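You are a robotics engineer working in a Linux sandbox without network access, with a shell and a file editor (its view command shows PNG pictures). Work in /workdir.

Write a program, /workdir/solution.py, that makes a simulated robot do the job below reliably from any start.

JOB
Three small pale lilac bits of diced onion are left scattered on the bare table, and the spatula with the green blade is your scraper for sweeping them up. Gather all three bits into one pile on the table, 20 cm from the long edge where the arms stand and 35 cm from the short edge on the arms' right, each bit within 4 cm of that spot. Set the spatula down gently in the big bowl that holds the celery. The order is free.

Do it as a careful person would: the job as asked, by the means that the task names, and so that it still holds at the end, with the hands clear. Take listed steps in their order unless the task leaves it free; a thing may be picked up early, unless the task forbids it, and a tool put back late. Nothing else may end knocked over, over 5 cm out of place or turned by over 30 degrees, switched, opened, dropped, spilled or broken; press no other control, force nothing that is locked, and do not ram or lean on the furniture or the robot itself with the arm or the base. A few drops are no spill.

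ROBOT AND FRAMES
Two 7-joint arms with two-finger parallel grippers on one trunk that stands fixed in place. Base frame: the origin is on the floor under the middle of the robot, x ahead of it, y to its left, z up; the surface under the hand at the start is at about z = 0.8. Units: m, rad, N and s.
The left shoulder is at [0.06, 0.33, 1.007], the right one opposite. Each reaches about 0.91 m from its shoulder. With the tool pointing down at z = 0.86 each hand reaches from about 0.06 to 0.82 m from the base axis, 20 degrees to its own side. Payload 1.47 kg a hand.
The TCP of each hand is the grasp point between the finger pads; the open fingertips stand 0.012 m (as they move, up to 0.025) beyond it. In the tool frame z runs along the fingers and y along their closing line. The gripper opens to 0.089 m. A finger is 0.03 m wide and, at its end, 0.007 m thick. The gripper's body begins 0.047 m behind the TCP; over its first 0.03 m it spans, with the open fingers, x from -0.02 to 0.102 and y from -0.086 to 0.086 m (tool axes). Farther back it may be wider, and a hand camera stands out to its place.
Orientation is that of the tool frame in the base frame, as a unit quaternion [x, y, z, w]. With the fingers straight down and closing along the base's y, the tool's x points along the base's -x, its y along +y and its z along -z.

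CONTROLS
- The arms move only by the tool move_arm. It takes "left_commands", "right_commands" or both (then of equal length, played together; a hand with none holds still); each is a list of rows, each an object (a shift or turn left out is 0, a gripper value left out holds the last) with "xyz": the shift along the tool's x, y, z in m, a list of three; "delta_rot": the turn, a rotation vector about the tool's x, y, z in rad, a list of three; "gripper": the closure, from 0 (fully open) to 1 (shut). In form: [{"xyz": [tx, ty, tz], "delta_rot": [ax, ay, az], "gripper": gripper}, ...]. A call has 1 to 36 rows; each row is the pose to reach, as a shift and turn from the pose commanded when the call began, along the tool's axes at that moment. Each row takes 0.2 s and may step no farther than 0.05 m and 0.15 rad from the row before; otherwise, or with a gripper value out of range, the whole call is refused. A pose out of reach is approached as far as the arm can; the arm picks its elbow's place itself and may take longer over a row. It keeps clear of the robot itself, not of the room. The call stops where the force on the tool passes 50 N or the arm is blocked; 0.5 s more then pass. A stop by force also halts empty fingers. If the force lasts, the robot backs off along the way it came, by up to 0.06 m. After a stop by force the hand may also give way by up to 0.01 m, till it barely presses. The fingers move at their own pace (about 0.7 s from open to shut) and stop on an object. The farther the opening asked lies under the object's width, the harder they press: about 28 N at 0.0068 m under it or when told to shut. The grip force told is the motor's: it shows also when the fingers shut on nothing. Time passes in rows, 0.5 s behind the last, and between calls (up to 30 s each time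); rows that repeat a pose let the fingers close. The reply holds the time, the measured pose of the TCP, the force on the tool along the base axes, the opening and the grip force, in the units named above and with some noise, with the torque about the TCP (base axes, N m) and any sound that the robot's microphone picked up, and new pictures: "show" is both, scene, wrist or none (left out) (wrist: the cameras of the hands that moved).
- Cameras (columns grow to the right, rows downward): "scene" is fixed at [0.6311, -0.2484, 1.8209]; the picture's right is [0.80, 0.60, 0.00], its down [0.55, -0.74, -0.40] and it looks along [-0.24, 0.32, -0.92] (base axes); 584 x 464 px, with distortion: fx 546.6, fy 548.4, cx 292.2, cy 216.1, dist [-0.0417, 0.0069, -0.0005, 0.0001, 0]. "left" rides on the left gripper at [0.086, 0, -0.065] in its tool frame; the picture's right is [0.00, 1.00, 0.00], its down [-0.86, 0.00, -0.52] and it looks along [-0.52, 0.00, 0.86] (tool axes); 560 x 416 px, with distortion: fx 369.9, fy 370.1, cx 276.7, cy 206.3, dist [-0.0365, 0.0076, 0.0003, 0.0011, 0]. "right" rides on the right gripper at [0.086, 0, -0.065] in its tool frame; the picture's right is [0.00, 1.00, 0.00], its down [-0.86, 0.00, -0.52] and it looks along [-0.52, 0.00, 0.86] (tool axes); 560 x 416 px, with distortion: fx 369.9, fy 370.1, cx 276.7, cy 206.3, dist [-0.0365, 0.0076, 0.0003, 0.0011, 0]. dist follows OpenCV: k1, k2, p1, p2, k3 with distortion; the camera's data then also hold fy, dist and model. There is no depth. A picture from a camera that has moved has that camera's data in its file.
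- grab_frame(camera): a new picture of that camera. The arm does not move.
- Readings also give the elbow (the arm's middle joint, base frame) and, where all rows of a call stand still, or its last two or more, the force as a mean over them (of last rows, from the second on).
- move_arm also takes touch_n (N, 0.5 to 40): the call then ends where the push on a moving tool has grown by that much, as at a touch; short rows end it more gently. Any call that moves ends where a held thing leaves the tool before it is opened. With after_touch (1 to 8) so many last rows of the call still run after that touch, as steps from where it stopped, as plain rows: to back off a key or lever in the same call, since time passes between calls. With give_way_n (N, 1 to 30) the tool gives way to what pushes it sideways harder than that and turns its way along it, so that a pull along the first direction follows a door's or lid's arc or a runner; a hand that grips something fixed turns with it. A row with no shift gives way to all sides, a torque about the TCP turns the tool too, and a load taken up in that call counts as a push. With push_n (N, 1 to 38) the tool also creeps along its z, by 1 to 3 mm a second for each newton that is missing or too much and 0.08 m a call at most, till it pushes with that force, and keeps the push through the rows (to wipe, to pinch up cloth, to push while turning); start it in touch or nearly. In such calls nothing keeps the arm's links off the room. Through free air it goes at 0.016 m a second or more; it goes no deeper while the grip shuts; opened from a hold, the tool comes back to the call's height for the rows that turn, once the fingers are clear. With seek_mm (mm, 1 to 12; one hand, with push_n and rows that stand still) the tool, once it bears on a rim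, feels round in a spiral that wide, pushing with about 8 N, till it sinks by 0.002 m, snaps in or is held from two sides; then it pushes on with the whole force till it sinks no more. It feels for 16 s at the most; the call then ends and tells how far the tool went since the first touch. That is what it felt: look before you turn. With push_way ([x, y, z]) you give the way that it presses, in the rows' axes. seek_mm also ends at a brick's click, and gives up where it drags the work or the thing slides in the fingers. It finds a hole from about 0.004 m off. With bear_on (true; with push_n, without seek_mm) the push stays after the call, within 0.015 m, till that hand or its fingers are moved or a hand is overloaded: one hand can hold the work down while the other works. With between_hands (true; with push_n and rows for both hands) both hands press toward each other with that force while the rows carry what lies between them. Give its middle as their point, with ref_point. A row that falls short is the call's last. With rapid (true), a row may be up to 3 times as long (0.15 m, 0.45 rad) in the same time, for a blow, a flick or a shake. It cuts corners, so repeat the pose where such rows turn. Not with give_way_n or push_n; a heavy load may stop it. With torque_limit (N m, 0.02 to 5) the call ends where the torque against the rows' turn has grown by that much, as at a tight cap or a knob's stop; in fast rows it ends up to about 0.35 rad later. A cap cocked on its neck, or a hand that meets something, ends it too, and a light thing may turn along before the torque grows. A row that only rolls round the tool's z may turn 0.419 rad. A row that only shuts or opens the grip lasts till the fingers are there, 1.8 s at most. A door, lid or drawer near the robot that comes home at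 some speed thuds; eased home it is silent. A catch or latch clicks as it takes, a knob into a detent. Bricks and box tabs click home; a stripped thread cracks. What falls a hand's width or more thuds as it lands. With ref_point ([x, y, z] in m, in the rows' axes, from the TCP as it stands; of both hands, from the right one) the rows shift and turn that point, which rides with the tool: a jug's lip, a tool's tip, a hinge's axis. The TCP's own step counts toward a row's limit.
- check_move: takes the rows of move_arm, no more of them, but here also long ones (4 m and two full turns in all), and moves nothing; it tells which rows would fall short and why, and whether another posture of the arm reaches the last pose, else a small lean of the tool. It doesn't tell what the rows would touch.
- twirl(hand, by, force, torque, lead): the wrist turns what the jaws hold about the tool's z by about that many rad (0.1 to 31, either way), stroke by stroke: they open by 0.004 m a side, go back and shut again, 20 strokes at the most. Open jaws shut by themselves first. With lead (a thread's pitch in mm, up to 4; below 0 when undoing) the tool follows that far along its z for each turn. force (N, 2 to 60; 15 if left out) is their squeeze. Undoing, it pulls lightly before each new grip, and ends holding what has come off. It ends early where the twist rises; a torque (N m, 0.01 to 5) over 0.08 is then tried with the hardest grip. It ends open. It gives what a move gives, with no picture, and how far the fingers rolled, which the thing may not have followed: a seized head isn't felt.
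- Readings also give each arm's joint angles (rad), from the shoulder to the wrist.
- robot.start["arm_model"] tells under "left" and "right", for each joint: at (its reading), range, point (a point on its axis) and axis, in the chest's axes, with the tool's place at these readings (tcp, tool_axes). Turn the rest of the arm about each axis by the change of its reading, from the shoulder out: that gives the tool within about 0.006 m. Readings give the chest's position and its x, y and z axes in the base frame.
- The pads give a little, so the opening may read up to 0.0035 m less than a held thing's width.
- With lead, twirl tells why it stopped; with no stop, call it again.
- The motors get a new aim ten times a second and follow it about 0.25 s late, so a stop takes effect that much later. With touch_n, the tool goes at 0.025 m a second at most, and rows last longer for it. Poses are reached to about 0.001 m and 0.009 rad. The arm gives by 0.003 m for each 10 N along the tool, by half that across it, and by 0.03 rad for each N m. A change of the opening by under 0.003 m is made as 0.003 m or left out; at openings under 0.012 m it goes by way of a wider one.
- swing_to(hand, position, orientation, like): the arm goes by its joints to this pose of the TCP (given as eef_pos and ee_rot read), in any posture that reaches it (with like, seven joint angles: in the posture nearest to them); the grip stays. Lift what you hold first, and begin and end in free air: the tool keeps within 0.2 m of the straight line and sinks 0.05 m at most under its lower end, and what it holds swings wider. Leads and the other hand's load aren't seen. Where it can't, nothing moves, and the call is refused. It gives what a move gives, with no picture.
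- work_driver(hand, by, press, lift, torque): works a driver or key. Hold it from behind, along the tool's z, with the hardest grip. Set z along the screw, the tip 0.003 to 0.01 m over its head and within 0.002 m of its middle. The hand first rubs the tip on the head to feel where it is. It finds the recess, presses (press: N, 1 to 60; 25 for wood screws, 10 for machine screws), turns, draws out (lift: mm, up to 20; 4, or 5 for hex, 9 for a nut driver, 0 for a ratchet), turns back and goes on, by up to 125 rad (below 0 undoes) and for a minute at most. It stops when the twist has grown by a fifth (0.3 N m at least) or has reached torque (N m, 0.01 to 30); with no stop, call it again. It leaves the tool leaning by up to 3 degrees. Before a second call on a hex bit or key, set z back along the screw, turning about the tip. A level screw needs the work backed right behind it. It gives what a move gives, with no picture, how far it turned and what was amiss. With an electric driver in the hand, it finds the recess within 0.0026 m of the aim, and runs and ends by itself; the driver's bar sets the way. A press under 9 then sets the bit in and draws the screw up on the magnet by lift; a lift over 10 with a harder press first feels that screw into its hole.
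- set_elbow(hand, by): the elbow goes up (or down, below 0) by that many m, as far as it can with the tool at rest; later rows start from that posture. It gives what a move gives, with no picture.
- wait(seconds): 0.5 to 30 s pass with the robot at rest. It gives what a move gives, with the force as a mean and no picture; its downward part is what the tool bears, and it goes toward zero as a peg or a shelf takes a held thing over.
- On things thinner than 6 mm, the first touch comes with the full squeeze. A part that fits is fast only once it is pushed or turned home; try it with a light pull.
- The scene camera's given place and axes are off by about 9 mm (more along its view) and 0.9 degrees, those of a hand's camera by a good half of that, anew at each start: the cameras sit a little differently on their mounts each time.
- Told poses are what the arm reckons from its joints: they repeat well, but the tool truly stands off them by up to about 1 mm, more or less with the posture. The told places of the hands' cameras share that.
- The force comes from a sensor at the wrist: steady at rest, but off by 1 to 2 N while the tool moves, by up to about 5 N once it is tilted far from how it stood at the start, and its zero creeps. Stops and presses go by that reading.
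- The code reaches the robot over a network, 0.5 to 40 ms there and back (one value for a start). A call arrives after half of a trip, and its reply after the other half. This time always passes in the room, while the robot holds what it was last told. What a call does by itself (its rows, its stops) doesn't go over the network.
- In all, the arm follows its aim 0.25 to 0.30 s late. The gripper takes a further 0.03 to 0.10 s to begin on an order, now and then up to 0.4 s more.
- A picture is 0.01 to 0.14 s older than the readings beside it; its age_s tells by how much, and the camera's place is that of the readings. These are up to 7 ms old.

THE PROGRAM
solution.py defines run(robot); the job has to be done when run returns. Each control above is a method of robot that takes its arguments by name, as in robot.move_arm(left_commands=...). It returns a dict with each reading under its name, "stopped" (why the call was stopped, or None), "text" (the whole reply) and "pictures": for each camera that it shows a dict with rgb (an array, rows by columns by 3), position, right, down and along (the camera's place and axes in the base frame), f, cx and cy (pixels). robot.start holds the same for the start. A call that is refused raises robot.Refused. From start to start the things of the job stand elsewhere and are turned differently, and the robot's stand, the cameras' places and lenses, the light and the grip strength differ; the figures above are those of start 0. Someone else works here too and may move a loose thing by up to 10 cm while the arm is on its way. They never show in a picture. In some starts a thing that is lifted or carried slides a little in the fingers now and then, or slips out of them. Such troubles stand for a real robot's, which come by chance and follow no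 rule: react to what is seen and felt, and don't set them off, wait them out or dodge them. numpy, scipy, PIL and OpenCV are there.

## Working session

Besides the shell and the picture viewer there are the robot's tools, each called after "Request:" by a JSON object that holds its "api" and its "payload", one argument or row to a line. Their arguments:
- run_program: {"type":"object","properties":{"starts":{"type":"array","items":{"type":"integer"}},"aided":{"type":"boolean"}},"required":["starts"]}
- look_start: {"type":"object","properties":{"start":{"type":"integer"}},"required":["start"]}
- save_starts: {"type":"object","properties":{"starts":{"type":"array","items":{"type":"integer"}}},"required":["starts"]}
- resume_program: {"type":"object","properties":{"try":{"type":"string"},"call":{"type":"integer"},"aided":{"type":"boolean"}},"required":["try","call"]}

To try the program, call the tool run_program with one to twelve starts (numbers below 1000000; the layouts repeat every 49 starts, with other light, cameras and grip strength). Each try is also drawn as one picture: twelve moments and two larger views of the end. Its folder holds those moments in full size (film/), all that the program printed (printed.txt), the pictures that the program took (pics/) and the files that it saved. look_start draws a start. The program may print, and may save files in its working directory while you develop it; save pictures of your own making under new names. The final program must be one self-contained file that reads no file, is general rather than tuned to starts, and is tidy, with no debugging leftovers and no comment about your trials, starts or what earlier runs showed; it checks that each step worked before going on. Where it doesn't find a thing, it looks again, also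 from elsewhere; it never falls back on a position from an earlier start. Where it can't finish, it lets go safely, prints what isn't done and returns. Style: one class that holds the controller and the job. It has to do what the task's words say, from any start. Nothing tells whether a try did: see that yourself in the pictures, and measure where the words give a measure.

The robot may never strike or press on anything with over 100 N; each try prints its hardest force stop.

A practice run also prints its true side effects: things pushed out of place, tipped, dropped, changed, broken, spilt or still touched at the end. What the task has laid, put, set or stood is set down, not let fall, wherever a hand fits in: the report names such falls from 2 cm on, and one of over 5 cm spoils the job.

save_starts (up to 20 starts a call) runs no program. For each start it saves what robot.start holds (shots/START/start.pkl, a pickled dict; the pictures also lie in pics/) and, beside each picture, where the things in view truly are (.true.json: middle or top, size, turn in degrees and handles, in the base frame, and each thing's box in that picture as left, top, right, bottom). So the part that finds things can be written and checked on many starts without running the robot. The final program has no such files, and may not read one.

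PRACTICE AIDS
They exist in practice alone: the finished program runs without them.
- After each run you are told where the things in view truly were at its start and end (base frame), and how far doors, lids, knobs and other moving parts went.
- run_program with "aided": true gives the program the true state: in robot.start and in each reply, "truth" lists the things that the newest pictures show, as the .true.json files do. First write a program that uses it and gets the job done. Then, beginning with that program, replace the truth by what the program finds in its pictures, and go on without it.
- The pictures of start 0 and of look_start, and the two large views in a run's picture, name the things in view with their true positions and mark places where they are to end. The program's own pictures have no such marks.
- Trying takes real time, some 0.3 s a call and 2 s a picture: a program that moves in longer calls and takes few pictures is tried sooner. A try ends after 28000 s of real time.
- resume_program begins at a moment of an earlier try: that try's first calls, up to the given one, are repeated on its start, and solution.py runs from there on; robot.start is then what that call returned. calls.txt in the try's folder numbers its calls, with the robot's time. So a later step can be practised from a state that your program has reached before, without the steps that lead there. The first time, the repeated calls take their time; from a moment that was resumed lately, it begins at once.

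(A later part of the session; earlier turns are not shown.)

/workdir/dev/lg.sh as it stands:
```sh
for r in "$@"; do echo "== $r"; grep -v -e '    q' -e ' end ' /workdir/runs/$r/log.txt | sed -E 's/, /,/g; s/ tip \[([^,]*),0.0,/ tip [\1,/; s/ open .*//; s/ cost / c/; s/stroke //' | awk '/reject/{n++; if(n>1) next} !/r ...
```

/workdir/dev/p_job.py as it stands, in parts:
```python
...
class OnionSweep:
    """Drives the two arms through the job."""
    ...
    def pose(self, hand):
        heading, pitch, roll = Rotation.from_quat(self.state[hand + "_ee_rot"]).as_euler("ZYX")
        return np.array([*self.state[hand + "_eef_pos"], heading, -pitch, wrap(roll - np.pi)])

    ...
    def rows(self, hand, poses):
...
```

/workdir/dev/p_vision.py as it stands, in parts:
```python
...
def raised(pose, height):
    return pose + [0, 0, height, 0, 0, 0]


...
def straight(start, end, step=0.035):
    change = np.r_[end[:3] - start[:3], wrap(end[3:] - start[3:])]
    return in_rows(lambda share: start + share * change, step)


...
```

```bash
cd /workdir; cat dev/p_find.py
```

```text
# ---------------------------------------------------------------- finding things

MAP_CELL = 0.004
MAP = lattice(np.zeros(2), np.arange(0, 1.1, MAP_CELL), np.arange(-0.8, 0.8, MAP_CELL))


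def plank_angle(views, cell=0.002):
    """How the table's long side is turned, from the joints between its planks."""
    def sharpness(angle):
        total = 0.0
        for view in views:
            grid = lattice(view["position"][:2], np.arange(-0.2, 0.2, cell), np.arange(-0.1, 0.1, 2 * cell), angle)
            light = np.log(sample(view, at_height(grid, TABLE))[0].mean(axis=2))
            total += np.sum(np.median(np.diff(light, axis=0), axis=1) ** 2)
        return total

    coarse = max(np.radians(np.arange(-15, 16)), key=sharpness)
    return max(coarse + np.radians(np.arange(-1, 1.1, 0.2)), key=sharpness)


def edge_offset(views, inward, across, along):
    """Where the table begins, measured from the base's origin in the direction `inward`.

    Top views from different places agree on the table and disagree on whatever lies below it.
    The edge is the sharpest shared line close to where they begin to agree.
    """
    cell = 0.0015
    offsets = np.arange(*across, cell)
    grid = at_height(lattice(np.zeros(2), offsets, np.arange(*along, cell), inward), TABLE)
    tops = []
    for view in views:
        colour, seen = sample(view, grid)
        step = np.gradient(cv2.GaussianBlur(np.log(colour + 8), (0, 0), 1.0), axis=0)
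        tops.append((view["position"][0], np.tanh(grain(colour, 3) / 0.02), np.tanh(step / 0.05),
                     ndimage.minimum_filter(seen, 7)))
    shared, energy, line, cells = np.zeros((4, len(offsets)))
    for (x1, grain1, step1, seen1), (x2, grain2, step2, seen2) in itertools.combinations(tops, 2):
        if abs(x1 - x2) > 0.09:
            both = seen1 & seen2
            shared += (both * grain1 * grain2).sum(axis=1)
            energy += (both * (grain1 ** 2 + grain2 ** 2) / 2).sum(axis=1)
            line += (both * (step1 * step2).sum(axis=2)).sum(axis=1)
            cells += both.sum(axis=1)
    known = cells > 60
    if known.sum() < 60:
        return None
    agreement = shared / (energy + 1e-6)
    level = np.percentile(agreement[known], 75)
    rough = offsets[np.cumsum(np.where(known, agreement - level / 2, 0)).argmin()]
    outside = known & (offsets < rough)
    if level < 0.25 or outside.sum() < 10:
        return None
    close = known & (offsets > rough - 0.008) & (offsets < rough + 0.02)
    return offsets[close][(line[close] / cells[close]).argmax()]


def find_table(views):
    """The table's near right corner and the turn of its edges, or None."""
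    angle = plank_angle(views)
    near = edge_offset(views, angle, (0.06, 0.42), (-0.38, 0.4))
    if near is None:
        return None
    right = edge_offset(views, angle + np.pi / 2, (-0.75, -0.25), (-near - 0.45, -near - 0.03))
    if right is None:
        return None
    return near * unit(angle) + right * unit(angle + np.pi / 2), angle


def find_bits(view, cell=0.001):
    """Small patches of pale flesh or purple skin on plain table, each as its middle, area and points."""
    reach = 1.1 * (view["position"][2] - TABLE)
    middle = view["position"] + view["along"] * (TABLE - view["position"][2]) / view["along"][2]
    grid = lattice(middle[:2], np.arange(-reach, reach, cell), np.arange(-reach, reach, cell))
    colour, seen = sample(view, at_height(grid, TABLE + 0.0025))
    purple = np.maximum(colour[..., ::2].min(axis=2) - 1.15 * colour[..., 1], 0)
    blue = cv2.GaussianBlur(colour[..., 2] + 1.5 * purple, (0, 0), 0.8)
    ground = cv2.medianBlur(np.clip(blue, 1, 255).astype(np.uint8), 55).astype(np.float32)
    pale = (colour[..., 2] > 0.9 * colour[..., :2].max(axis=2)) & (colour.min(axis=2) > 0.6 * colour[..., 2])
    labels, _ = ndimage.label(seen & (pale | (purple > 5)) & (blue > np.minimum(1.4 * ground + 10, ground + 55)))
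    bits = []
    for index, box in enumerate(ndimage.find_objects(labels), 1):
        box = tuple(slice(max(part.start - 10, 0), part.stop + 10) for part in box)
        patch = labels[box] == index
        if not BIT_AREA[0] < patch.sum() * cell ** 2 < 2 * BIT_AREA[1]:
            continue
        gap = ndimage.distance_transform_edt(~patch)
        if not seen[box][gap < 4].all():
            continue
        around = np.median(blue[box][(gap > 3) & (gap < 9)])
        top = np.percentile(blue[box][patch], 60)
        patch &= ndimage.binary_opening(blue[box] > (top + around) / 2, iterations=1)
        area, points = patch.sum() * cell ** 2, grid[box][patch]
        if top < min(1.6 * around, around + 70) or not BIT_AREA[0] < area < BIT_AREA[1]:
            continue
        narrow, long = np.sqrt(12 * np.linalg.eigvalsh(np.cov(points.T)))
        if narrow > 0.0045 and long < 0.013 + 0.002 * np.sqrt(area / 1e-6) * 1.5:
            bits.append({"xy": points.mean(axis=0), "area": area, "points": points})
    return bits


def greenness(colour):
    """Above zero for green, also where a sheen pales it toward cyan."""
    red, green, blue = np.moveaxis(np.log(colour + 5), -1, 0)
    return np.minimum(green - red, 0.5 * (green - red) + 0.75 * (green - blue))


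def green_patches(view, z, cell=0.002):
    """The points of each green patch, taken to lie at height z."""
    grid = lattice(view["position"][:2], np.arange(-0.5, 0.5, cell), np.arange(-0.5, 0.5, cell))
    colour, seen = sample(view, at_height(grid, z))
    green = seen & (cv2.GaussianBlur(greenness(colour), (0, 0), 1) > 0.09) & (colour[..., 1] > 55)
    labels, count = ndimage.label(ndimage.binary_opening(green, iterations=2))
    patches = [grid[labels == index] for index in range(1, count + 1)]
    return [patch for patch in patches if len(patch) * cell ** 2 > 7e-4]


def spatula_fit(view, neck, angle):
    """How well a green blade and a pale handle show for a spatula whose neck is at `neck`."""
    def look(xs, ys):
        return sample(view, at_height(lattice(neck[:2], xs, ys, angle), neck[2]))

    def green(xs, ys):
        colour, seen = look(xs, ys)
        return np.mean(np.where(seen, np.clip(greenness(colour) / 0.12, 0, 1), 0.5))

    steps = np.array([0.0008, 0.002, 0.004])
    sides, middle = np.linspace(0.035, 0.095, 7), np.linspace(-0.008, 0.008, 3)
    inside, outside = BLADE_HALF - steps, BLADE_HALF + steps
    blade = (2 * green(sides, np.r_[-inside, middle, inside]) - 2 * green(sides, np.r_[-outside, outside])
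             + green(np.r_[steps, BLADE - steps], middle) - green(np.r_[-steps, BLADE + steps], middle)) / 3
    inside, outside = HANDLE_HALF - steps, HANDLE_HALF + steps
    colour, seen = look(np.linspace(-0.008, BLADE - LENGTH + 0.022, 16), np.r_[-inside, inside, -outside, outside])
    red = np.log(colour[..., 0])
    contrast = np.clip((red[:, :6].mean(axis=1) - red[:, 6:].mean(axis=1)) / 0.8, -0.3, 1)
    handle = np.mean(np.where(seen.all(axis=1), contrast, 0))
    return blade, handle


def find_spatula(view):
    """The spatula lying flat: its neck, the bearing of its blade and a score; or None."""
    def neck(guess):
        return guess[:2] - BLADE / 2 * unit(guess[2])

    def fit(guess):
        return spatula_fit(view, at_height(neck(guess), height), guess[2])

    def misfit(guess):
        return -sum(fit(guess))

    height = TABLE + THICK * 0.6
    searches = [([0], [0], np.arange(0, 360, 3)), ([0], np.linspace(-0.018, 0.018, 13), np.arange(-14, 15, 2)),
                (np.linspace(-0.036, 0.036, 37), [0], [0])]
    best = None
    for patch in green_patches(view, height):
        guess = np.append(patch.mean(axis=0), 0)
        for search in searches:
            along, aside, turn = combinations_of(*search)
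            shifts = np.outer(along, unit(guess[2])) + np.outer(aside, unit(guess[2] + np.pi / 2))
            guess = min(guess + np.column_stack([shifts, np.radians(turn)]), key=misfit)
        simplex = guess + np.vstack([np.zeros(3), np.diag([0.002, 0.002, 0.02])])
        guess = minimize(misfit, guess, method="Nelder-Mead",
                         options={"initial_simplex": simplex, "xatol": 2e-4, "fatol": 1e-3}).x
        blade, handle = fit(guess)
        if blade > 0.45 and handle > 0.12 and blade + handle > (best["score"] if best else 0.95):
            best = {"neck": neck(guess), "angle": guess[2], "score": blade + handle}
    return best


def find_rim(view, near, slack, cell=0.002):
    """The middle of the bowl's rim, at most `slack` from a guess, and a score; or None."""
    size, slack = round(BOWL_RADIUS / cell), round(slack / cell)
    steps = cell * np.arange(-size - slack, size + slack + 1)
    grid = lattice(near, steps, steps)
    colour, seen = sample(view, at_height(grid, BOWL_RIM))
    gx, gy = np.gradient(cv2.GaussianBlur(np.log(colour + 8), (0, 0), 0.7), axis=(0, 1))
    seen = ndimage.minimum_filter(seen, 5)
    votes, span = 0.0, 2 * slack + 1
    bearings = np.radians(np.arange(0, 360, 4))
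    for angle in bearings:
        i, j = np.round(size + BOWL_RADIUS / cell * unit(angle)).astype(int)
        window = np.s_[i:i + span, j:j + span]
        radial = length(gx[window] * np.cos(angle) + gy[window] * np.sin(angle))
        round_about = length(gy[window] * np.cos(angle) - gx[window] * np.sin(angle))
        votes = votes + seen[window] * np.clip((radial - round_about) / 0.1, 0, 1) / len(bearings)
    votes = ndimage.gaussian_filter(votes, 0.8)
    i, j = np.unravel_index(votes.argmax(), votes.shape)
    return {"xy": grid[size + i, size + j], "score": votes[i, j]} if votes[i, j] > 0.2 else None


def find_bowl(view):
    """The bowl with the celery: its middle, the bearing of the longest stalk and a score; or None."""
    patches = green_patches(view, CELERY_TOP - 0.01)
    if not patches:
        return None
    stalk = max(patches, key=lambda patch: np.linalg.eigvalsh(np.cov(patch.T))[1])
    spread, axes = np.linalg.eigh(np.cov(stalk.T))
    rim = np.sqrt(12 * spread[1]) > 0.125 and find_rim(view, stalk.mean(axis=0), 0.06)
    return dict(rim, stalk=bearing(axes[:, 1])) if rim and rim["score"] > 0.3 else None


def on_table(table, xy):
    """How far points lie inside the table's near and right edges."""
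    corner, angle = table
    return np.minimum((xy - corner) @ unit(angle), (xy - corner) @ unit(angle + np.pi / 2))


def standing_things(views, table):
    """The cells of the map, at the height of the bowl's rim, through which no view sees warm wood."""
    looks = np.zeros(MAP.shape[:2])
    wood = np.zeros(MAP.shape[:2], bool)
    for hand in {view["hand"] for view in views}:
        tops = []
        for view in (view for view in views if view["hand"] == hand):
            colour, seen = sample(view, at_height(MAP, BOWL_RIM))
            eye = view["position"]
            beyond = eye[:2] + (MAP - eye[:2]) * (eye[2] - TABLE) / (eye[2] - BOWL_RIM)
            warmth = cv2.GaussianBlur(np.log((colour[..., 0] + 5) / (colour[..., 2] + 5)), (0, 0), 1)
            tops.append((warmth, seen & (on_table(table, beyond) > 0)))
        usual = np.median(np.concatenate([warmth[seen] for warmth, seen in tops]))
        for warmth, seen in tops:
            looks += seen
            wood |= seen & (warmth > usual - 0.13)
    solid = ndimage.binary_fill_holes(ndimage.binary_closing((looks > 0) & ~wood, iterations=2))
    core = solid & (MAP_CELL * ndimage.distance_transform_edt(solid | (looks == 0)) > 0.04)
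    return solid & ndimage.binary_dilation(core, iterations=round(0.055 / MAP_CELL))


def neck_in_hand(view, pose):
    """How far from the grip the held blade seems to begin, seen between the fingers; or None."""
    back = np.arange(-0.02, 0.065, 0.0005)
    points = at_height(lattice(np.zeros(2), -back, np.linspace(-0.003, 0.003, 5)), FINGERTIP - THICK)
    points = pose[:3] + points @ axes_of(pose).T
    colour = np.log(sample(view, points)[0] + 5)
    green = ndimage.gaussian_filter1d(np.median(colour[..., 1] - colour[..., 0], axis=1), 1.5)
    rise = green[8:] - green[:-8]
    best = rise.argmax()
    return back[best + 4] if rise[best] > 0.12 and green[best + 8] > 0.05 else None


def handle_in_bowl(view, middle, cell=0.002):
    """Whether the spatula's wooden handle shows inside the bowl's rim."""
    steps = np.arange(-BOWL_RADIUS, BOWL_RADIUS, cell)
    grid = lattice(middle, steps, steps)
    colour, seen = sample(view, at_height(grid, BOWL_RIM))
    red, green, blue = np.moveaxis(colour, -1, 0)
    wood = seen & (length(grid - middle) < BOWL_RADIUS - 0.015) & (red > 1.04 * green) & (red > 1.2 * blue) & (red > 70)
    return ndimage.binary_opening(wood, iterations=2).sum() * cell ** 2 > 2e-4
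```

```bash
cd /workdir; tail -60 runs/024_start87/log.txt | cut -c1-220; tail -30 runs/024_start87/calls.txt | cut -c1-250
```

```text
    q right [0.49, -0.15, 0.18, 2.5, 0.35, -0.0] [-1.4, 0.6, 1.5, 1.9, -0.3, 1.4, -2.1] [0.13, -0.49, 1.25]
t525 neck 0.015 droop 0.11 open 0.0161
    q right [0.39, -0.6, 0.1, 2.11, 0.85, -0.0] [-2.2, 0.8, 1.8, 2.4, 0.1, 1.2, -1.8] [-0.03, -0.52, 1.22]
t529 elbow -0.2045 [0.0359, -0.392, 1.297] [-2.667, 0.265, 2.138, 2.396, 0.557, 1.323, -2.241]
t534 stroke right [0.395, -0.396] len 0.16 rel 0 slope 48 cost 0.0 True err -0.0036
t536 trouble 94 the spatula slipped out of the fingers
    q right [0.26, 0.42, 0.36, 1.14, 0.49, 0.0] [-2.2, 0.8, 2.8, 2.3, 0.2, 1.3, -0.9] [-0.02, -0.48, 1.25]
    q right [0.38, -0.08, 0.36, 1.66, 0.49, -0.0] [-2.1, 0.5, 2.3, 1.9, 0.1, 1.5, -1.3] [0.03, -0.45, 1.28]
    q right [0.59, 0.15, 0.36, 1.41, 0.49, 0.0] [-2.5, -0.6, 2.1, 0.9, 1.1, 1.8, -1.6] [0.24, -0.24, 1.23]
    q right [0.55, -0.36, 0.36, 1.93, 0.5, -0.0] [-2.8, -0.5, 2.0, 1.1, 0.9, 2.0, -2.1] [0.23, -0.33, 1.25]
    q right [0.48, -0.66, 0.36, 2.22, 0.49, 0.0] [-2.6, -0.2, 1.8, 1.5, 0.5, 2.0, -2.3] [0.14, -0.34, 1.29]
    q right [0.3, -0.76, 0.36, 2.34, 0.49, 0.0] [-2.6, 0.9, 2.4, 2.0, -0.0, 1.9, -1.6] [-0.1, -0.46, 1.22]
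t555 elbow -0.2036 [-0.0891, -0.378, 1.2602] [-3.012, 0.696, 2.576, 2.037, 0.12, 1.869, -1.84]
t560 swing right [-3.012, 0.696, 2.576, 2.037, 0.12, 1.869, -1.84] [-1.216, -0.351, -0.117, 1.88, 0.253, 1.688, -1.806]
    q left [0.36, -0.08, 0.36, -1.49, 0.49, 0.0] [-0.4, -0.4, 0.3, 2.0, 0.6, 1.6, -1.6] [-0.0, 0.29, 1.3]
    q left [0.6, -0.01, 0.36, -1.55, 0.49, -0.0] [-0.2, 0.6, 0.4, 0.8, 0.3, 1.7, -1.4] [0.26, 0.35, 1.22]
    q left [0.56, 0.47, 0.36, -2.04, 0.49, -0.0] [-0.7, 0.4, 0.3, 1.0, 0.3, 1.9, -1.9] [0.19, 0.42, 1.26]
    q left [0.31, 0.67, 0.36, -2.25, 0.49, 0.0] [-0.9, -0.5, 0.1, 2.0, 0.4, 2.0, -2.3] [0.0, 0.24, 1.29]
t573 stock corner [0.213, -0.456] -0.0 bowl [0.772, 0.155] spat ([0.411, -0.284], 264, 1.7) [([0.4, -0.104], 175)]
    q left [0.36, 1.36, 0.38, -1.87, 0.3, 0.0] [-1.3, -0.4, -0.1, 1.9, 0.3, 1.7, -1.8] [0.04, 0.28, 1.3]
    q right [0.34, 0.66, 0.3, 0.92, 0.49, -0.01] [-0.4, -0.7, 0.8, 2.2, 1.0, 1.4, -1.4] [-0.08, -0.24, 1.25]
    q right [0.42, 0.17, 0.3, 1.41, 0.49, 0.0] [-0.7, -0.3, 0.7, 2.0, 0.7, 1.4, -1.7] [0.05, -0.27, 1.3]
    q right [0.64, 0.3, 0.3, 1.27, 0.49, 0.0] [-0.0, 0.8, 0.8, 0.8, -0.1, 1.4, -1.1] [0.29, -0.3, 1.19]
    q right [0.56, -0.16, 0.3, 1.73, 0.49, -0.0] [-0.8, 0.4, 0.8, 1.4, 0.2, 1.5, -1.6] [0.18, -0.4, 1.27]
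    q right [0.45, -0.44, 0.3, 2.01, 0.49, 0.0] [-1.2, -0.1, 0.7, 1.8, 0.5, 1.7, -2.1] [0.09, -0.32, 1.3]
    q right [0.27, -0.42, 0.3, 1.99, 0.49, 0.0] [-1.1, -0.8, 0.4, 2.3, 0.6, 2.0, -2.3] [0.0, -0.16, 1.25]
    q right [0.36, -1.36, 0.38, 1.86, 0.3, 0.0] [-1.6, -0.4, 0.2, 1.9, 0.4, 1.7, -1.9] [0.07, -0.28, 1.3]
    q left [0.4, 0.18, 0.3, -1.75, 0.49, -0.0] [-0.8, -0.3, 0.5, 2.0, 0.6, 1.6, -1.9] [0.04, 0.28, 1.3]
    q left [0.64, 0.15, 0.3, -1.71, 0.49, -0.0] [-0.4, 0.7, 0.6, 0.8, 0.1, 1.7, -1.5] [0.28, 0.39, 1.19]
    q left [0.4, 0.83, 0.3, -2.4, 0.49, 0.0] [-1.2, -0.3, 0.3, 2.0, 0.4, 1.8, -2.5] [0.07, 0.3, 1.3]
t614 stock corner [0.213, -0.456] -0.0 bowl [0.772, 0.155] spat ([0.41, -0.283], 264, 1.84) [([0.4, -0.103], 161)]
    q left [0.36, 1.36, 0.38, -1.86, 0.3, 0.0] [-1.5, -0.4, 0.1, 1.9, 0.3, 1.7, -1.9] [0.06, 0.28, 1.3]
    q right [0.2, 0.04, 0.41, 1.53, 0.49, -0.01] [-1.0, -1.0, 0.3, 2.0, 0.8, 2.3, -2.0] [-0.04, -0.14, 1.22]
    q right [0.37, -0.37, 0.41, 1.93, 0.49, 0.01] [-1.2, -0.4, 0.6, 1.7, 0.6, 2.0, -2.0] [0.06, -0.26, 1.3]
    q right [0.54, -0.02, 0.41, 1.59, 0.49, 0.0] [-0.6, 0.5, 0.9, 1.0, 0.1, 1.7, -1.3] [0.21, -0.39, 1.26]
    q right [0.52, -0.86, 0.41, 2.43, 0.49, 0.0] [-1.4, 0.4, 0.8, 1.0, 0.1, 2.2, -2.1] [0.12, -0.47, 1.26]
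    q right [0.36, -1.05, 0.41, 2.62, 0.49, -0.01] [-1.9, -0.3, 0.6, 1.6, 0.4, 2.3, -2.8] [0.1, -0.28, 1.3]
    q right [0.36, -1.35, 0.38, 1.86, 0.29, 0.0] [-2.2, -0.4, 0.6, 1.8, 0.5, 1.8, -2.1] [0.13, -0.28, 1.29]
    q left [0.35, -0.38, 0.41, -1.19, 0.49, -0.0] [-0.9, -0.7, 0.7, 1.8, 1.0, 1.9, -1.6] [-0.01, 0.19, 1.26]
    q left [0.57, -0.19, 0.41, -1.38, 0.49, -0.0] [-2.6, -0.7, 2.1, 0.7, 1.2, 2.0, -1.4] [0.26, 0.26, 1.22]
    q left [0.48, 0.32, 0.41, -1.89, 0.49, -0.0] [-2.5, -0.3, 1.8, 1.3, 0.8, 2.0, -2.0] [0.17, 0.31, 1.28]
    q left [0.22, 0.42, 0.41, -1.99, 0.49, 0.0] [-1.4, -0.9, 0.4, 2.0, 0.7, 2.4, -2.4] [0.05, 0.14, 1.24]
t658 stock corner [0.213, -0.456] -0.0 bowl [0.772, 0.155] spat ([0.41, -0.283], 264, 1.84) [([0.4, -0.104], 178)]
  reject left [0.6, -1.28, 0.18, 0.76, 0.58, 0.0] row 29, 30 (row 29: the arm would meet the other arm; short by 0.019 m and 0.017 rad; no clear posture reaches the last po
    q left [0.65, -1.15, 0.15, 0.36, 0.34, 0.0] [-1.3, -1.5, 1.3, 1.2, 1.7, 1.5, -0.2] [0.04, 0.03, 1.04]
    q left [0.62, -0.87, 0.23, -0.96, 0.58, -0.0] [-1.5, -1.3, 1.3, 1.3, 2.0, 1.8, -1.4] [0.1, 0.05, 1.1]
t682 hover left 0.133 ([0.41, -0.283], 263, 1.95)
    q left [0.69, -1.03, 0.11, 2.48, 0.0, 0.01] [-1.6, -1.5, 1.4, 0.9, 1.6, 1.8, 2.1] [0.12, 0.04, 1.04]
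t698 closed 0.0165 0.133 0.0185 False
    q left [0.59, -1.32, 0.12, 1.32, 0.58, 0.0] [-1.0, -1.0, 1.9, 1.6, 0.5, 0.9, 0.9] [-0.04, 0.09, 1.16]
t703 trouble 125 the spatula slipped out of the fingers
    q left [0.59, -1.32, 0.15, 1.31, 0.58, 0.0] [-1.0, -0.9, 1.8, 1.6, 0.5, 1.0, 0.9] [-0.04, 0.1, 1.17]
t704 trouble 125 the left hand did not get there: out of reach
t705 trouble 125 the left hand did not get there: out of reach
t706 trouble 125 the left hand did not get there: out of reach
t706 trouble 125 the left hand did not get there: out of reach
t707 trouble 125 the left hand did not get there: out of reach
t708 trouble 125 the left hand did not get there: out of reach
t709 trouble 125 the left hand did not get there: out of reach
t709 done 125 []
515 657.9 s move_arm
516 657.9 s grab_frame
517 671.1 s move_arm
518 671.2 s check_move
519 671.2 s check_move
520 671.3 s check_move
521 675.2 s move_arm
522 679.2 s move_arm
523 679.2 s grab_frame
524 679.5 s check_move
525 682.2 s move_arm
526 682.2 s grab_frame
527 682.5 s check_move
528 685.9 s move_arm
529 689.2 s move_arm
530 690.1 s move_arm
531 695.9 s move_arm
532 696.6 s move_arm
533 697.8 s move_arm
534 697.8 s grab_frame
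535 698.6 s move_arm
536 698.6 s check_move
537 702.9 s move_arm
538 703.9 s move_arm
539 704.7 s move_arm
540 705.5 s move_arm
541 706.4 s move_arm
542 707.2 s move_arm
543 708.0 s move_arm
544 708.8 s move_arm
```

```bash
cd /workdir; sh dev/lg.sh 024_start87 | cut -c1-170; cat runs/024_start87/printed.txt | tail -20; ls runs/024_start87
```

```text
== 024_start87
t39 stock corner [0.213,-0.456] -0.0 bowl [0.77,0.154] spat ([0.555,0.244],276,1.83) [([0.323,-0.163],114),([0.651,-0.15],187),([0.395,-0.397],136)]
t50 hover right None None
t58 hover left 0.133 ([0.556,0.245],276,1.3)
t69 closed 0.0165 0.133 0.0195 False
  [t78 neck 0.014]t84 left [0.325,-0.162] len 0.13 rel 0 slope 42 c0.3 True err 0.0023
t87 trouble 13 the spatula slipped out of the fingers
t132 stock corner [0.213,-0.456] -0.0 bowl [0.771,0.154] spat ([0.454,-0.079],212,1.73) [([0.651,-0.15],180),([0.395,-0.398],138)]
t173 stock corner [0.213,-0.456] -0.0 bowl [0.771,0.154] spat ([0.454,-0.08],213,1.74) [([0.651,-0.15],171),([0.395,-0.398],132)]
t217 stock corner [0.213,-0.456] -0.0 bowl [0.771,0.154] spat ([0.455,-0.079],213,1.91) [([0.396,-0.397],141),([0.651,-0.15],183)]
t239 hover right 0.133 ([0.455,-0.079],212,1.32)
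t250 closed 0.0165 0.133 0.024 False
t252 trouble 43 the spatula slipped out of the fingers
t286 stock corner [0.213,-0.456] -0.0 bowl [0.772,0.155] spat ([0.457,-0.08],212,1.7) [([0.65,-0.15],184),([0.395,-0.397],134)]
t327 stock corner [0.213,-0.456] -0.0 bowl [0.772,0.155] spat ([0.457,-0.08],212,1.75) [([0.651,-0.15],169),([0.396,-0.398],133)]
t371 stock corner [0.213,-0.456] -0.0 bowl [0.772,0.155] spat ([0.457,-0.079],212,1.93) [([0.396,-0.397],136),([0.651,-0.15],188)]
t394 elbow 0.2321 [-0.025,-0.3029,1.291] [-0.113,-0.464,0.333,2.707,0.946,0.84,-1.747]
t394 hover right 0.133 ([0.457,-0.079],212,1.32)
t405 closed 0.0165 0.133 0.0235 False
  [t408 neck 0.022]t410 trouble 74 the spatula slipped out of the fingers
t436 elbow -0.2021 [0.0,0.3111,1.2983] [-0.157,-0.386,0.182,1.969,0.56,1.546,-1.567]
t445 stock corner [0.213,-0.456] -0.0 bowl [0.772,0.155] spat ([0.454,-0.137],260,1.7) [([0.375,-0.128],110),([0.651,-0.15],180),([0.395,-0.397],131)]
t458 hover right 0.133 ([0.454,-0.137],260,1.2)
t468 closed 0.0 0.133 None False
t469 missed 0.0017
t473 hover right 0.133 ([0.522,-0.182],261,1.44)
t475 hover right 0.133 ([0.523,-0.181],261,1.24)
t485 closed 0.0165 0.133 0.022 False
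  [t490 neck 0.021]t496 right [0.375,-0.127] len 0.06 rel -180 slope 48 c2.7 True err 0.0024
  [t504 neck 0.018]t504 RES push 52 len 0.06 miss 0.000 True
  [t506 neck 0.017]t513 right [0.651,-0.149] len 0.26 rel 0 slope 31 c0.7 True err 0.0014
  [t523 neck 0.0145]t523 RES pull 38 len 0.26 miss 0.003 True
  [t525 neck 0.015]t529 elbow -0.2045 [0.0359,-0.392,1.297] [-2.667,0.265,2.138,2.396,0.557,1.323,-2.241]
t534 right [0.395,-0.396] len 0.16 rel 0 slope 48 c0.0 True err -0.0036
t536 trouble 94 the spatula slipped out of the fingers
t555 elbow -0.2036 [-0.0891,-0.378,1.2602] [-3.012,0.696,2.576,2.037,0.12,1.869,-1.84]
t560 swing right [-3.012,0.696,2.576,2.037,0.12,1.869,-1.84] [-1.216,-0.351,-0.117,1.88,0.253,1.688,-1.806]
t573 stock corner [0.213,-0.456] -0.0 bowl [0.772,0.155] spat ([0.411,-0.284],264,1.7) [([0.4,-0.104],175)]
t614 stock corner [0.213,-0.456] -0.0 bowl [0.772,0.155] spat ([0.41,-0.283],264,1.84) [([0.4,-0.103],161)]
t658 stock corner [0.213,-0.456] -0.0 bowl [0.772,0.155] spat ([0.41,-0.283],264,1.84) [([0.4,-0.104],178)]
  reject left [0.6,-1.28,0.18,0.76,0.58,0.0] row 29,30 (row 29: the arm would meet the other arm; short by 0.019 m and 0.017 rad; no clear posture reaches the last po
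t682 hover left 0.133 ([0.41,-0.283],263,1.95)
t698 closed 0.0165 0.133 0.0185 False
t703 trouble 125 the spatula slipped out of the fingers
t704 trouble 125 the left hand did not get there: out of reach
t705 trouble 125 the left hand did not get there: out of reach
t706 trouble 125 the left hand did not get there: out of reach
t706 trouble 125 the left hand did not get there: out of reach
t707 trouble 125 the left hand did not get there: out of reach
t708 trouble 125 the left hand did not get there: out of reach
t709 trouble 125 the left hand did not get there: out of reach
t709 done 125 []
Trouble: the left hand did not get there: out of reach
Trouble: the left hand did not get there: out of reach
Trouble: the left hand did not get there: out of reach
Not done: not all three bits are seen at the spot.
Not done: the spatula is not in the bowl.
Traceback (most recent call last):
  File "solution.py", line 1126, in run
    OnionSweep(robot).run()
    ~~~~~~~~~~~~~~~~~~~~~^^
  File "solution.py", line 1122, in run
    dbg(self, "done")
    ~~~^^^^^^^^^^^^^^
  File "solution.py", line 1195, in dbg
    if what == 'done': print('ok' if self.stowed else 'NOT STOWED', 'spot', R(self.spot), 'shots', len(_shots), 'share %.2f' % (sum(b['area'] for b in self.bits) / (self.onion or 1)), 'far %.3f' % max(length(b['points'] - self.spot).max() for b in self.bits))
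                                                                                                                                                                                                     ~~~^^^^^^^^^^^^^^^^^^^^^^^^^^^^^^^^^^^^^^^^^^^^^^^^^^^^^^^^^^
ValueError: max() iterable argument is empty
calls.txt
film
film.png
log.txt
pics
printed.txt
shots.pkl
solution.py
```

```bash
cd /workdir; grep -n -B12 -A3 "out of reach" runs/024_start49/log.txt | cut -c1-200; grep RES runs/024*/log.txt | awk '$8>0.02'
```

```text
4-    q right [0.59, 0.15, 0.36, 1.42, 0.49, 0.0] [0.5, 0.5, -0.6, 0.9, 0.8, 1.7, -1.5] [0.24, -0.27, 1.24]
5-    q right [0.55, -0.35, 0.36, 1.93, 0.49, -0.0] [0.1, 0.4, -0.7, 1.1, 0.7, 1.9, -2.0] [0.22, -0.35, 1.26]
6-    q right [0.48, -0.66, 0.36, 2.23, 0.49, -0.0] [0.1, 0.1, -0.8, 1.5, 0.4, 1.9, -2.2] [0.12, -0.36, 1.3]
7-    q right [0.31, -0.76, 0.36, 2.34, 0.49, -0.0] [0.1, -0.7, -0.5, 2.0, 0.1, 1.9, -1.9] [-0.08, -0.36, 1.27]
8-    q right [0.36, -1.36, 0.38, 1.86, 0.3, 0.0] [-0.3, -0.5, -0.7, 1.9, -0.1, 1.6, -1.5] [-0.06, -0.33, 1.28]
9-    q left [0.36, -0.07, 0.37, -1.5, 0.5, 0.0] [0.5, -0.4, -0.3, 2.0, 0.4, 1.5, -1.4] [0.01, 0.37, 1.3]
10-    q left [0.6, -0.01, 0.36, -1.56, 0.49, -0.0] [0.2, 0.6, -0.4, 0.8, 0.7, 1.8, -1.5] [0.27, 0.31, 1.22]
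11-    q left [0.56, 0.47, 0.36, -2.03, 0.49, -0.0] [-0.1, 0.4, -0.5, 1.0, 0.7, 2.0, -2.0] [0.22, 0.38, 1.25]
12-    q left [0.31, 0.68, 0.36, -2.25, 0.49, 0.0] [-0.0, -0.6, -0.4, 2.0, 0.2, 1.8, -1.9] [-0.07, 0.35, 1.27]
13-t38 stock corner [0.162, -0.458] -0.0 bowl [0.722, 0.154] spat ([0.251, 0.124], 173, 1.72) [([0.597, -0.152], 189), ([0.306, -0.307], 141), ([0.447, 0.068], 110)]
14-    q left [0.36, 1.36, 0.38, -1.86, 0.3, 0.01] [-0.4, -0.5, -0.7, 1.9, -0.0, 1.6, -1.5] [-0.05, 0.32, 1.28]
15-    q right [0.46, 1.61, 0.12, -1.59, 0.57, -0.0] [0.7, 0.1, 0.9, 2.1, -0.8, 1.1, 2.0] [0.09, -0.26, 1.29]
16:t58 trouble 10 the right hand did not get there: out of reach
17-    q right [0.26, 0.43, 0.36, 1.14, 0.49, 0.0] [0.1, -0.7, 0.2, 2.2, 0.6, 1.5, -1.3] [-0.1, -0.33, 1.26]
18-    q right [0.38, -0.08, 0.36, 1.65, 0.49, 0.0] [-0.0, -0.3, -0.0, 1.9, 0.5, 1.6, -1.6] [0.02, -0.33, 1.3]
19-    q right [0.59, 0.15, 0.36, 1.42, 0.49, 0.0] [0.1, 0.5, 0.1, 1.0, 0.4, 1.6, -1.4] [0.24, -0.31, 1.24]
```

```bash
cd /workdir/dev; cp p_job.py p_job_v2.py; cp p_vision.py p_vision_v2.py
cat > /tmp/tail.py <<'EOF'

def run(robot):
    job = OnionSweep(robot)
    hand = "left"
    print(job.pose(hand), job.state["left_joint angles"], job.state["left_elbow"])
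    up = straight(job.pose(hand), raised(job.pose(hand), 0.2))
    print(robot.check_move(**job.rows(hand, up))["text"])
    side = 1
    place = np.array([0.2, 0.65 * side, 1.15, -0.5 * side, 0.3, 0])
    route = job.route(hand, place)
    print(len(route), robot.check_move(**job.rows(hand, route[np.unique(np.linspace(0, len(route) - 1, 30).round().astype(int))]))["text"])
    r = robot.move_arm(**job.rows(hand, up))
    print(r["text"])
EOF
cat p_vision.py p_find.py p_job.py p_dbg.py /tmp/tail.py > ../solution.py
```

```text
(no output)
```

Request:
{"api": "resume_program", "payload": {
  "try": "024_start87",
  "call": 537
}}

```text
start 87: the program ran to its end; ended at 704 s after 3 calls; force stops 0; side effects: none; picture: runs/025_start87/film.png
truly, at the start (base frame, m): silicone spatula middle [0.552, 0.27, 0.806], turned -84.0 degrees; onion piece middle [0.324, -0.163, 0.801], turned -171.0 degrees; plank table top [0.77, 0.46, 0.8], turned -90.0 degrees; onion piece middle [0.396, -0.398, 0.801], turned 126.0 degrees; onion piece middle [0.652, -0.15, 0.802], turned -173.0 degrees; enamel bowl middle [0.771, 0.155, 0.849], turned -90.0 degrees
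truly, at the end (base frame, m): silicone spatula middle [0.387, -0.239, 0.807], turned -179.0 degrees; plank table top [0.77, 0.46, 0.8], turned -90.0 degrees; onion piece middle [0.399, -0.372, 0.801], turned 130.0 degrees; onion piece middle [0.401, -0.104, 0.802], turned -133.0 degrees; enamel bowl middle [0.771, 0.155, 0.849], turned -90.0 degrees
[ 0.343      -0.2405      0.9191     -0.00297618  0.58022738  0.00297618] [-0.963, -0.983, 1.871, 1.639, 0.492, 0.888, 0.949] [-0.043, 0.094, 1.157]
left hand would fall short: row 2, 3, 4, 5, 6 (row 2: the arm would meet the other arm; short by 0.033 m and 0.0 rad; no clear posture reaches the last pose from here; it does with the tool turned by [-0.227, 0.0, -0.14] rad about the base axes)
46 every row is in reach
clock: 704.0
left_eef_pos: [0.3434, -0.2398, 0.9527]
left_ee_rot: [0.959, -0.001, 0.285, 0.0]
left_contact_force: [0.3, 0.3, 0.4]
left_wrist_torque: [-0.04, 0.09, -0.04]
left_opening: 0.0
left_grasp_force: 21.5
left_joint angles: [-0.956, -0.948, 1.829, 1.602, 0.466, 0.951, 0.939]
left_elbow: [-0.04, 0.1001, 1.1672]
left hand out of reach, approached as far as the arm can: row 2 (row 2: the arm would meet the other arm; short by 0.033 m and 0.0 rad)
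right_eef_pos: [0.2008, -0.65, 1.1508]
right_ee_rot: [0.957, 0.249, 0.141, -0.038]
right_contact_force: [0.0, -0.7, 0.1]
right_wrist_torque: [0.12, -0.01, 0.05]
right_opening: 0.0889
right_grasp_force: 0.0
right_joint angles: [-2.173, -0.442, 0.583, 1.85, 0.496, 1.815, -2.077]
right_elbow: [0.1319, -0.2761, 1.291]
left joints allow a turn about the tool's z of: [0.698, 0.0]
chest position: [0.0001, -0.0002, 1.0071]
chest axes: [[1.0, 0.0, 0.0], [0.0, 1.0, 0.0], [0.0, 0.0, 1.0]]
```

```bash
cd /workdir/dev; cat off.py | head -60; python3 - <<'EOF'
import re,glob
import numpy as np
az=[]
for f in glob.glob('/workdir/runs/02[234]_*/log.txt'):
    for l in open(f):
        m=re.match(r'\s+q (\w+) \[([^\]]*)\]',l)
        if m:
            p=[float(x) for x in m.group(2).split(',')]
            s=1 if m.group(1)=='left' else -1
            if -s*p[1]>1.2: az.append((f.split('/')[3],m.group(1),p))
for a in az: print(a)
EOF
```

```text
import pickle,sys
src=open('p_vision.py').read()+open('p_find.py').read()+open('p_job.py').read()
exec(src)
def dbg(*a): pass
L=pickle.load(open('lay.pkl','rb'))
POT=pickle.load(open('pot.pkl','rb'))
def world(s):
    th=L[s]['things']; B=[t for t in th if 'enamel' in t['name']][0]; S=[t for t in th if 'spat' in t['name']]
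    class R: start={}
    o=OnionSweep(R); b=np.array(B['centre'][:2]); o.bowl={'xy':b,'stalk':np.pi/2}
    o.spot=b+[-0.361,-0.265]; o.table=(o.spot-[0.2,0.35],0.0)
    o.bits=[{'xy':np.array(t['centre'][:2]),'area':150e-6,'points':np.array(t['centre'][:2])+0.008*unit(np.arange(8)*np.pi/4)} for t in th if 'onion p' in t['name'] and t['size'][0]>0.015 and t['centre'][2]<0.805]
    m=np.zeros(MAP.shape[:2],bool); c=np.round((POT+b-MAP[0,0])/MAP_CELL).astype(int); c=c[((c>=0)&(c<m.shape)).all(1)]; m[c[:,0],c[:,1]]=True
    o.room=MAP_CELL*ndimage.distance_transform_edt(~m)
    if S:
        y=np.radians(S[0]['yaw']); o.spatula={'neck':np.array(S[0]['centre'][:2])+0.027*unit(y),'angle':y}
    return o
def best(o,hand,plans,cost=0,go=False):
    c=cost+strain(hand,plans); o.last=c.min(); return None if np.isinf(c.min()) else c.argmin()
OnionSweep.choose=best
if __name__=='__main__':
  for s in range(49):
    o=world(s); g=[]
    for h in SIDE:
        p=o.spatula and o.plan_grasp(h,False); g.append('-' if not p else '%.1f(r%.2f t%.1f)'%(o.last,*to_polar(h,p[0])[[0,3]]))
    st=[]
    for b in o.bits:
        pl,c,_=o.strokes(b); st.append('/'.join('%.1f'%np.min(c+strain(h,pl)) for h in SIDE))
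    pl,c=o.over_bowl()
    if any(min(map(float,x.split('/')))>2.5 for x in st): print(s,*g,'|',*st,[b['xy'].round(2).tolist() for b in o.bits],'| bowl %.2f'%o.bowl['xy'][0],'/'.join('%.1f'%np.min(c+strain(h,pl)) for h in SIDE))
('024_start52', 'left', [0.66, -1.26, 0.12, 1.79, 0.57, -0.0])
('024_start52', 'left', [0.54, -1.37, 0.12, 1.37, 0.58, -0.0])
('024_start52', 'left', [0.49, -1.39, 0.12, 1.65, 0.57, -0.0])
('022_start82', 'right', [0.53, 1.37, 0.12, -1.37, 0.58, 0.0])
('022_start82', 'right', [0.66, 1.26, 0.16, -2.57, 0.35, 0.01])
('022_start82', 'right', [0.57, 1.35, 0.11, -2.49, 0.62, -0.01])
('022_start82', 'right', [0.62, 1.27, 0.12, -2.31, 0.58, -0.0])
('022_start82', 'right', [0.49, 1.36, 0.1, -2.17, 0.83, 0.01])
('023_start94', 'left', [0.62, -1.29, 0.12, 1.29, 0.57, 0.01])
('023_start94', 'left', [0.64, -1.23, 0.12, 2.54, 0.58, -0.0])
('024_start56', 'left', [0.41, -1.36, 0.12, 1.89, 0.58, -0.01])
('022_start83', 'right', [0.23, 1.27, 0.12, -1.98, 0.65, -0.01])
('022_start83', 'right', [0.3, 1.21, 0.15, -1.21, 0.57, -0.0])
('022_start83', 'right', [0.43, 1.27, 0.15, -1.26, 0.35, -0.01])
('023_start91', 'left', [0.43, -1.38, 0.11, 1.18, 0.73, 0.0])
('023_start91', 'left', [0.52, -1.38, 0.12, 1.12, 0.57, 0.0])
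('023_start91', 'left', [0.52, -1.45, 0.12, 1.18, 0.58, 0.0])
('023_start91', 'left', [0.68, -1.22, 0.11, -0.78, 0.63, 0.0])
('022_start85', 'right', [0.61, 1.3, 0.1, -2.56, 0.83, 0.0])
('022_start85', 'left', [0.41, -1.31, 0.12, 1.31, 0.58, 0.0])
('024_start49', 'right', [0.46, 1.61, 0.12, -1.59, 0.57, -0.0])
('024_start49', 'right', [0.46, 1.71, 0.12, -1.71, 0.58, 0.0])
('024_start49', 'right', [0.26, 1.22, 0.12, -1.74, 0.57, -0.01])
('024_start49', 'right', [0.25, 1.22, 0.12, -1.74, 0.57, -0.0])
('022_start76', 'left', [0.5, -1.25, 0.12, 1.25, 0.58, -0.0])
('024_start51', 'right', [0.67, 1.26, 0.11, 2.13, -0.0, -0.01])
('024_start51', 'right', [0.48, 1.27, 0.15, -2.06, 0.35, -0.01])
('023_start93', 'right', [0.47, 1.41, 0.15, -1.15, 0.35, -0.01])
('023_start93', 'right', [0.4, 1.21, 0.15, -1.48, 0.57, -0.0])
('023_start93', 'right', [0.47, 1.42, 0.15, -1.43, 0.58, 0.01])
('023_start92', 'right', [0.52, 1.48, 0.18, -0.96, 0.58, 0.01])
('023_start92', 'right', [0.52, 1.42, 0.18, -0.89, 0.58, -0.01])
('023_start92', 'right', [0.41, 1.25, 0.15, -0.99, 0.35, -0.0])
('023_start92', 'right', [0.66, 1.29, 0.11, -2.57, 0.77, -0.0])
('023_start92', 'right', [0.56, 1.22, 0.09, -2.44, 0.91, 0.0])
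('022_start73', 'left', [0.45, -1.21, 0.12, 1.48, 0.58, -0.0])
('022_start73', 'left', [0.43, -1.4, 0.12, 1.93, 0.58, -0.01])
('022_start73', 'left', [0.51, -1.4, 0.12, 1.93, 0.58, 0.0])
('022_start77', 'right', [0.67, 1.22, 0.12, -1.75, 0.57, 0.01])
('022_start77', 'right', [0.67, 1.22, 0.12, -1.74, 0.58, -0.0])
('022_start77', 'right', [0.42, 1.27, 0.15, -1.27, 0.34, -0.01])
('022_start77', 'right', [0.66, 1.25, 0.1, -2.58, 0.84, 0.0])
('024_start58', 'left', [0.56, -1.32, 0.12, 1.06, 0.58, 0.01])
('024_start68', 'left', [0.48, -1.32, 0.12, 1.32, 0.58, 0.0])
('022_start72', 'left', [0.56, -1.32, 0.15, 1.84, 0.36, -0.0])
('022_start72', 'left', [0.5, -1.36, 0.18, 0.57, 0.35, -0.0])
('022_start72', 'left', [0.49, -1.35, 0.22, 0.56, 0.35, 0.0])
('022_start72', 'left', [0.49, -1.35, 0.21, 0.57, 0.36, -0.0])
('022_start72', 'left', [0.51, -1.4, 0.16, 0.89, 0.35, -0.01])
('022_start72', 'left', [0.54, -1.25, 0.13, 2.18, 0.18, -0.0])
('022_start72', 'left', [0.46, -1.31, 0.21, 0.26, 0.35, 0.0])
('022_start72', 'left', [0.47, -1.37, 0.22, 0.59, 0.36, -0.01])
('022_start72', 'left', [0.56, -1.32, 0.15, 1.84, 0.36, -0.0])
('023_start87', 'left', [0.67, -1.25, 0.15, 1.77, 0.35, -0.0])
('023_start87', 'left', [0.58, -1.27, 0.11, 1.83, 0.73, 0.0])
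('023_start87', 'left', [0.42, -1.23, 0.12, 1.5, 0.58, -0.0])
('023_start87', 'left', [0.57, -1.3, 0.12, 1.04, 0.57, 0.0])
('023_start87', 'left', [0.57, -1.3, 0.12, 1.04, 0.57, 0.0])
('023_start87', 'left', [0.54, -1.26, 0.15, 0.99, 0.58, 0.0])
('023_start87', 'left', [0.47, -1.24, 0.12, 1.24, 0.57, 0.0])
('023_start87', 'left', [0.47, -1.27, 0.12, 1.8, 0.57, -0.0])
('023_start87', 'left', [0.42, -1.34, 0.12, 1.6, 0.58, -0.0])
('023_start87', 'left', [0.5, -1.31, 0.12, 1.57, 0.57, -0.0])
('023_start87', 'left', [0.42, -1.34, 0.12, 1.6, 0.58, -0.0])
('023_start87', 'left', [0.5, -1.32, 0.12, 1.57, 0.57, -0.0])
('022_start81', 'right', [0.57, 1.3, 0.16, -0.52, 0.34, 0.0])
('023_start90', 'right', [0.47, 1.32, 0.21, -0.53, 0.35, -0.0])
('024_start62', 'right', [0.24, 1.24, 0.11, -2.09, 0.63, 0.0])
('024_start62', 'right', [0.34, 1.25, 0.12, -2.03, 0.58, -0.0])
('024_start62', 'left', [0.42, -1.25, 0.18, 0.73, 0.36, 0.0])
('024_start62', 'left', [0.59, -1.33, 0.13, 2.03, 0.48, 0.0])
('024_start62', 'left', [0.39, -1.35, 0.15, 1.62, 0.57, -0.0])
('024_start78', 'right', [0.66, 1.29, 0.11, -2.36, 0.0, -0.0])
('024_start78', 'right', [0.51, 1.38, 0.12, -1.38, 0.57, 0.01])
('024_start78', 'right', [0.62, 1.29, 0.08, -2.54, 0.96, 0.01])
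('024_start78', 'right', [0.65, 1.21, 0.12, -2.0, 0.57, -0.0])
('024_start78', 'right', [0.57, 1.32, 0.12, -1.58, 0.57, 0.0])
('024_start78', 'right', [0.62, 1.28, 0.08, -2.53, 0.95, 0.01])
('024_start78', 'left', [0.65, -1.35, 0.11, 2.82, 0.63, 0.0])
('024_start78', 'left', [0.43, -1.42, 0.12, 1.34, 0.68, 0.01])
('024_start78', 'left', [0.36, -1.26, 0.12, 1.25, 0.57, -0.0])
('023_start96', 'right', [0.5, 1.44, 0.15, -1.44, 0.35, -0.0])
('022_start75', 'right', [0.65, 1.25, 0.15, -2.04, 0.35, -0.0])
('022_start75', 'right', [0.6, 1.29, 0.09, -2.54, 0.84, 0.0])
('023_start95', 'right', [0.6, 1.34, 0.15, -0.81, 0.35, -0.0])
('024_start87', 'left', [0.67, -1.25, 0.15, 1.78, 0.35, -0.0])
('024_start87', 'left', [0.58, -1.29, 0.11, 1.86, 0.74, 0.0])
('024_start87', 'left', [0.59, -1.32, 0.12, 1.32, 0.58, 0.0])
('024_start87', 'left', [0.59, -1.32, 0.15, 1.31, 0.58, 0.0])
('023_start97', 'left', [0.19, -1.68, 0.15, 1.15, 0.58, 0.0])
('023_start97', 'right', [0.2, 1.32, 0.23, -0.27, 0.58, -0.0])
('023_start97', 'right', [0.22, 1.21, 0.09, -1.58, 0.84, 0.0])
('023_start97', 'right', [0.64, 1.21, 0.12, -1.73, 0.58, -0.01])
('024_start55', 'left', [0.54, -1.3, 0.12, 1.83, 0.58, -0.01])
('024_start55', 'left', [0.6, -1.32, 0.19, 2.1, 0.35, -0.0])
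('024_start55', 'left', [0.46, -1.53, 0.09, 1.8, 0.84, -0.01])
('024_start55', 'left', [0.54, -1.32, 0.12, 1.58, 0.58, -0.0])
('024_start55', 'left', [0.39, -1.25, 0.11, 1.17, 0.63, 0.0])
('024_start55', 'left', [0.31, -1.21, 0.12, 1.21, 0.57, -0.0])
('024_start55', 'left', [0.27, -1.27, 0.15, 1.0, 0.57, 0.01])
('023_start88', 'left', [0.48, -1.31, 0.18, 0.79, 0.35, 0.0])
('023_start88', 'left', [0.69, -1.32, 0.13, 2.92, 0.53, 0.0])
('023_start88', 'left', [0.48, -1.31, 0.18, 0.79, 0.35, -0.0])
('023_start88', 'right', [0.35, 1.28, 0.18, -1.02, 0.58, 0.0])
('023_start88', 'left', [0.37, -1.22, 0.22, 0.69, 0.34, -0.01])
('023_start88', 'left', [0.5, -1.59, 0.08, 1.52, 0.96, 0.01])
('023_start88', 'left', [0.43, -1.35, 0.12, 1.34, 0.58, 0.0])
('023_start88', 'left', [0.41, -1.36, 0.12, 1.88, 0.58, -0.0])
```

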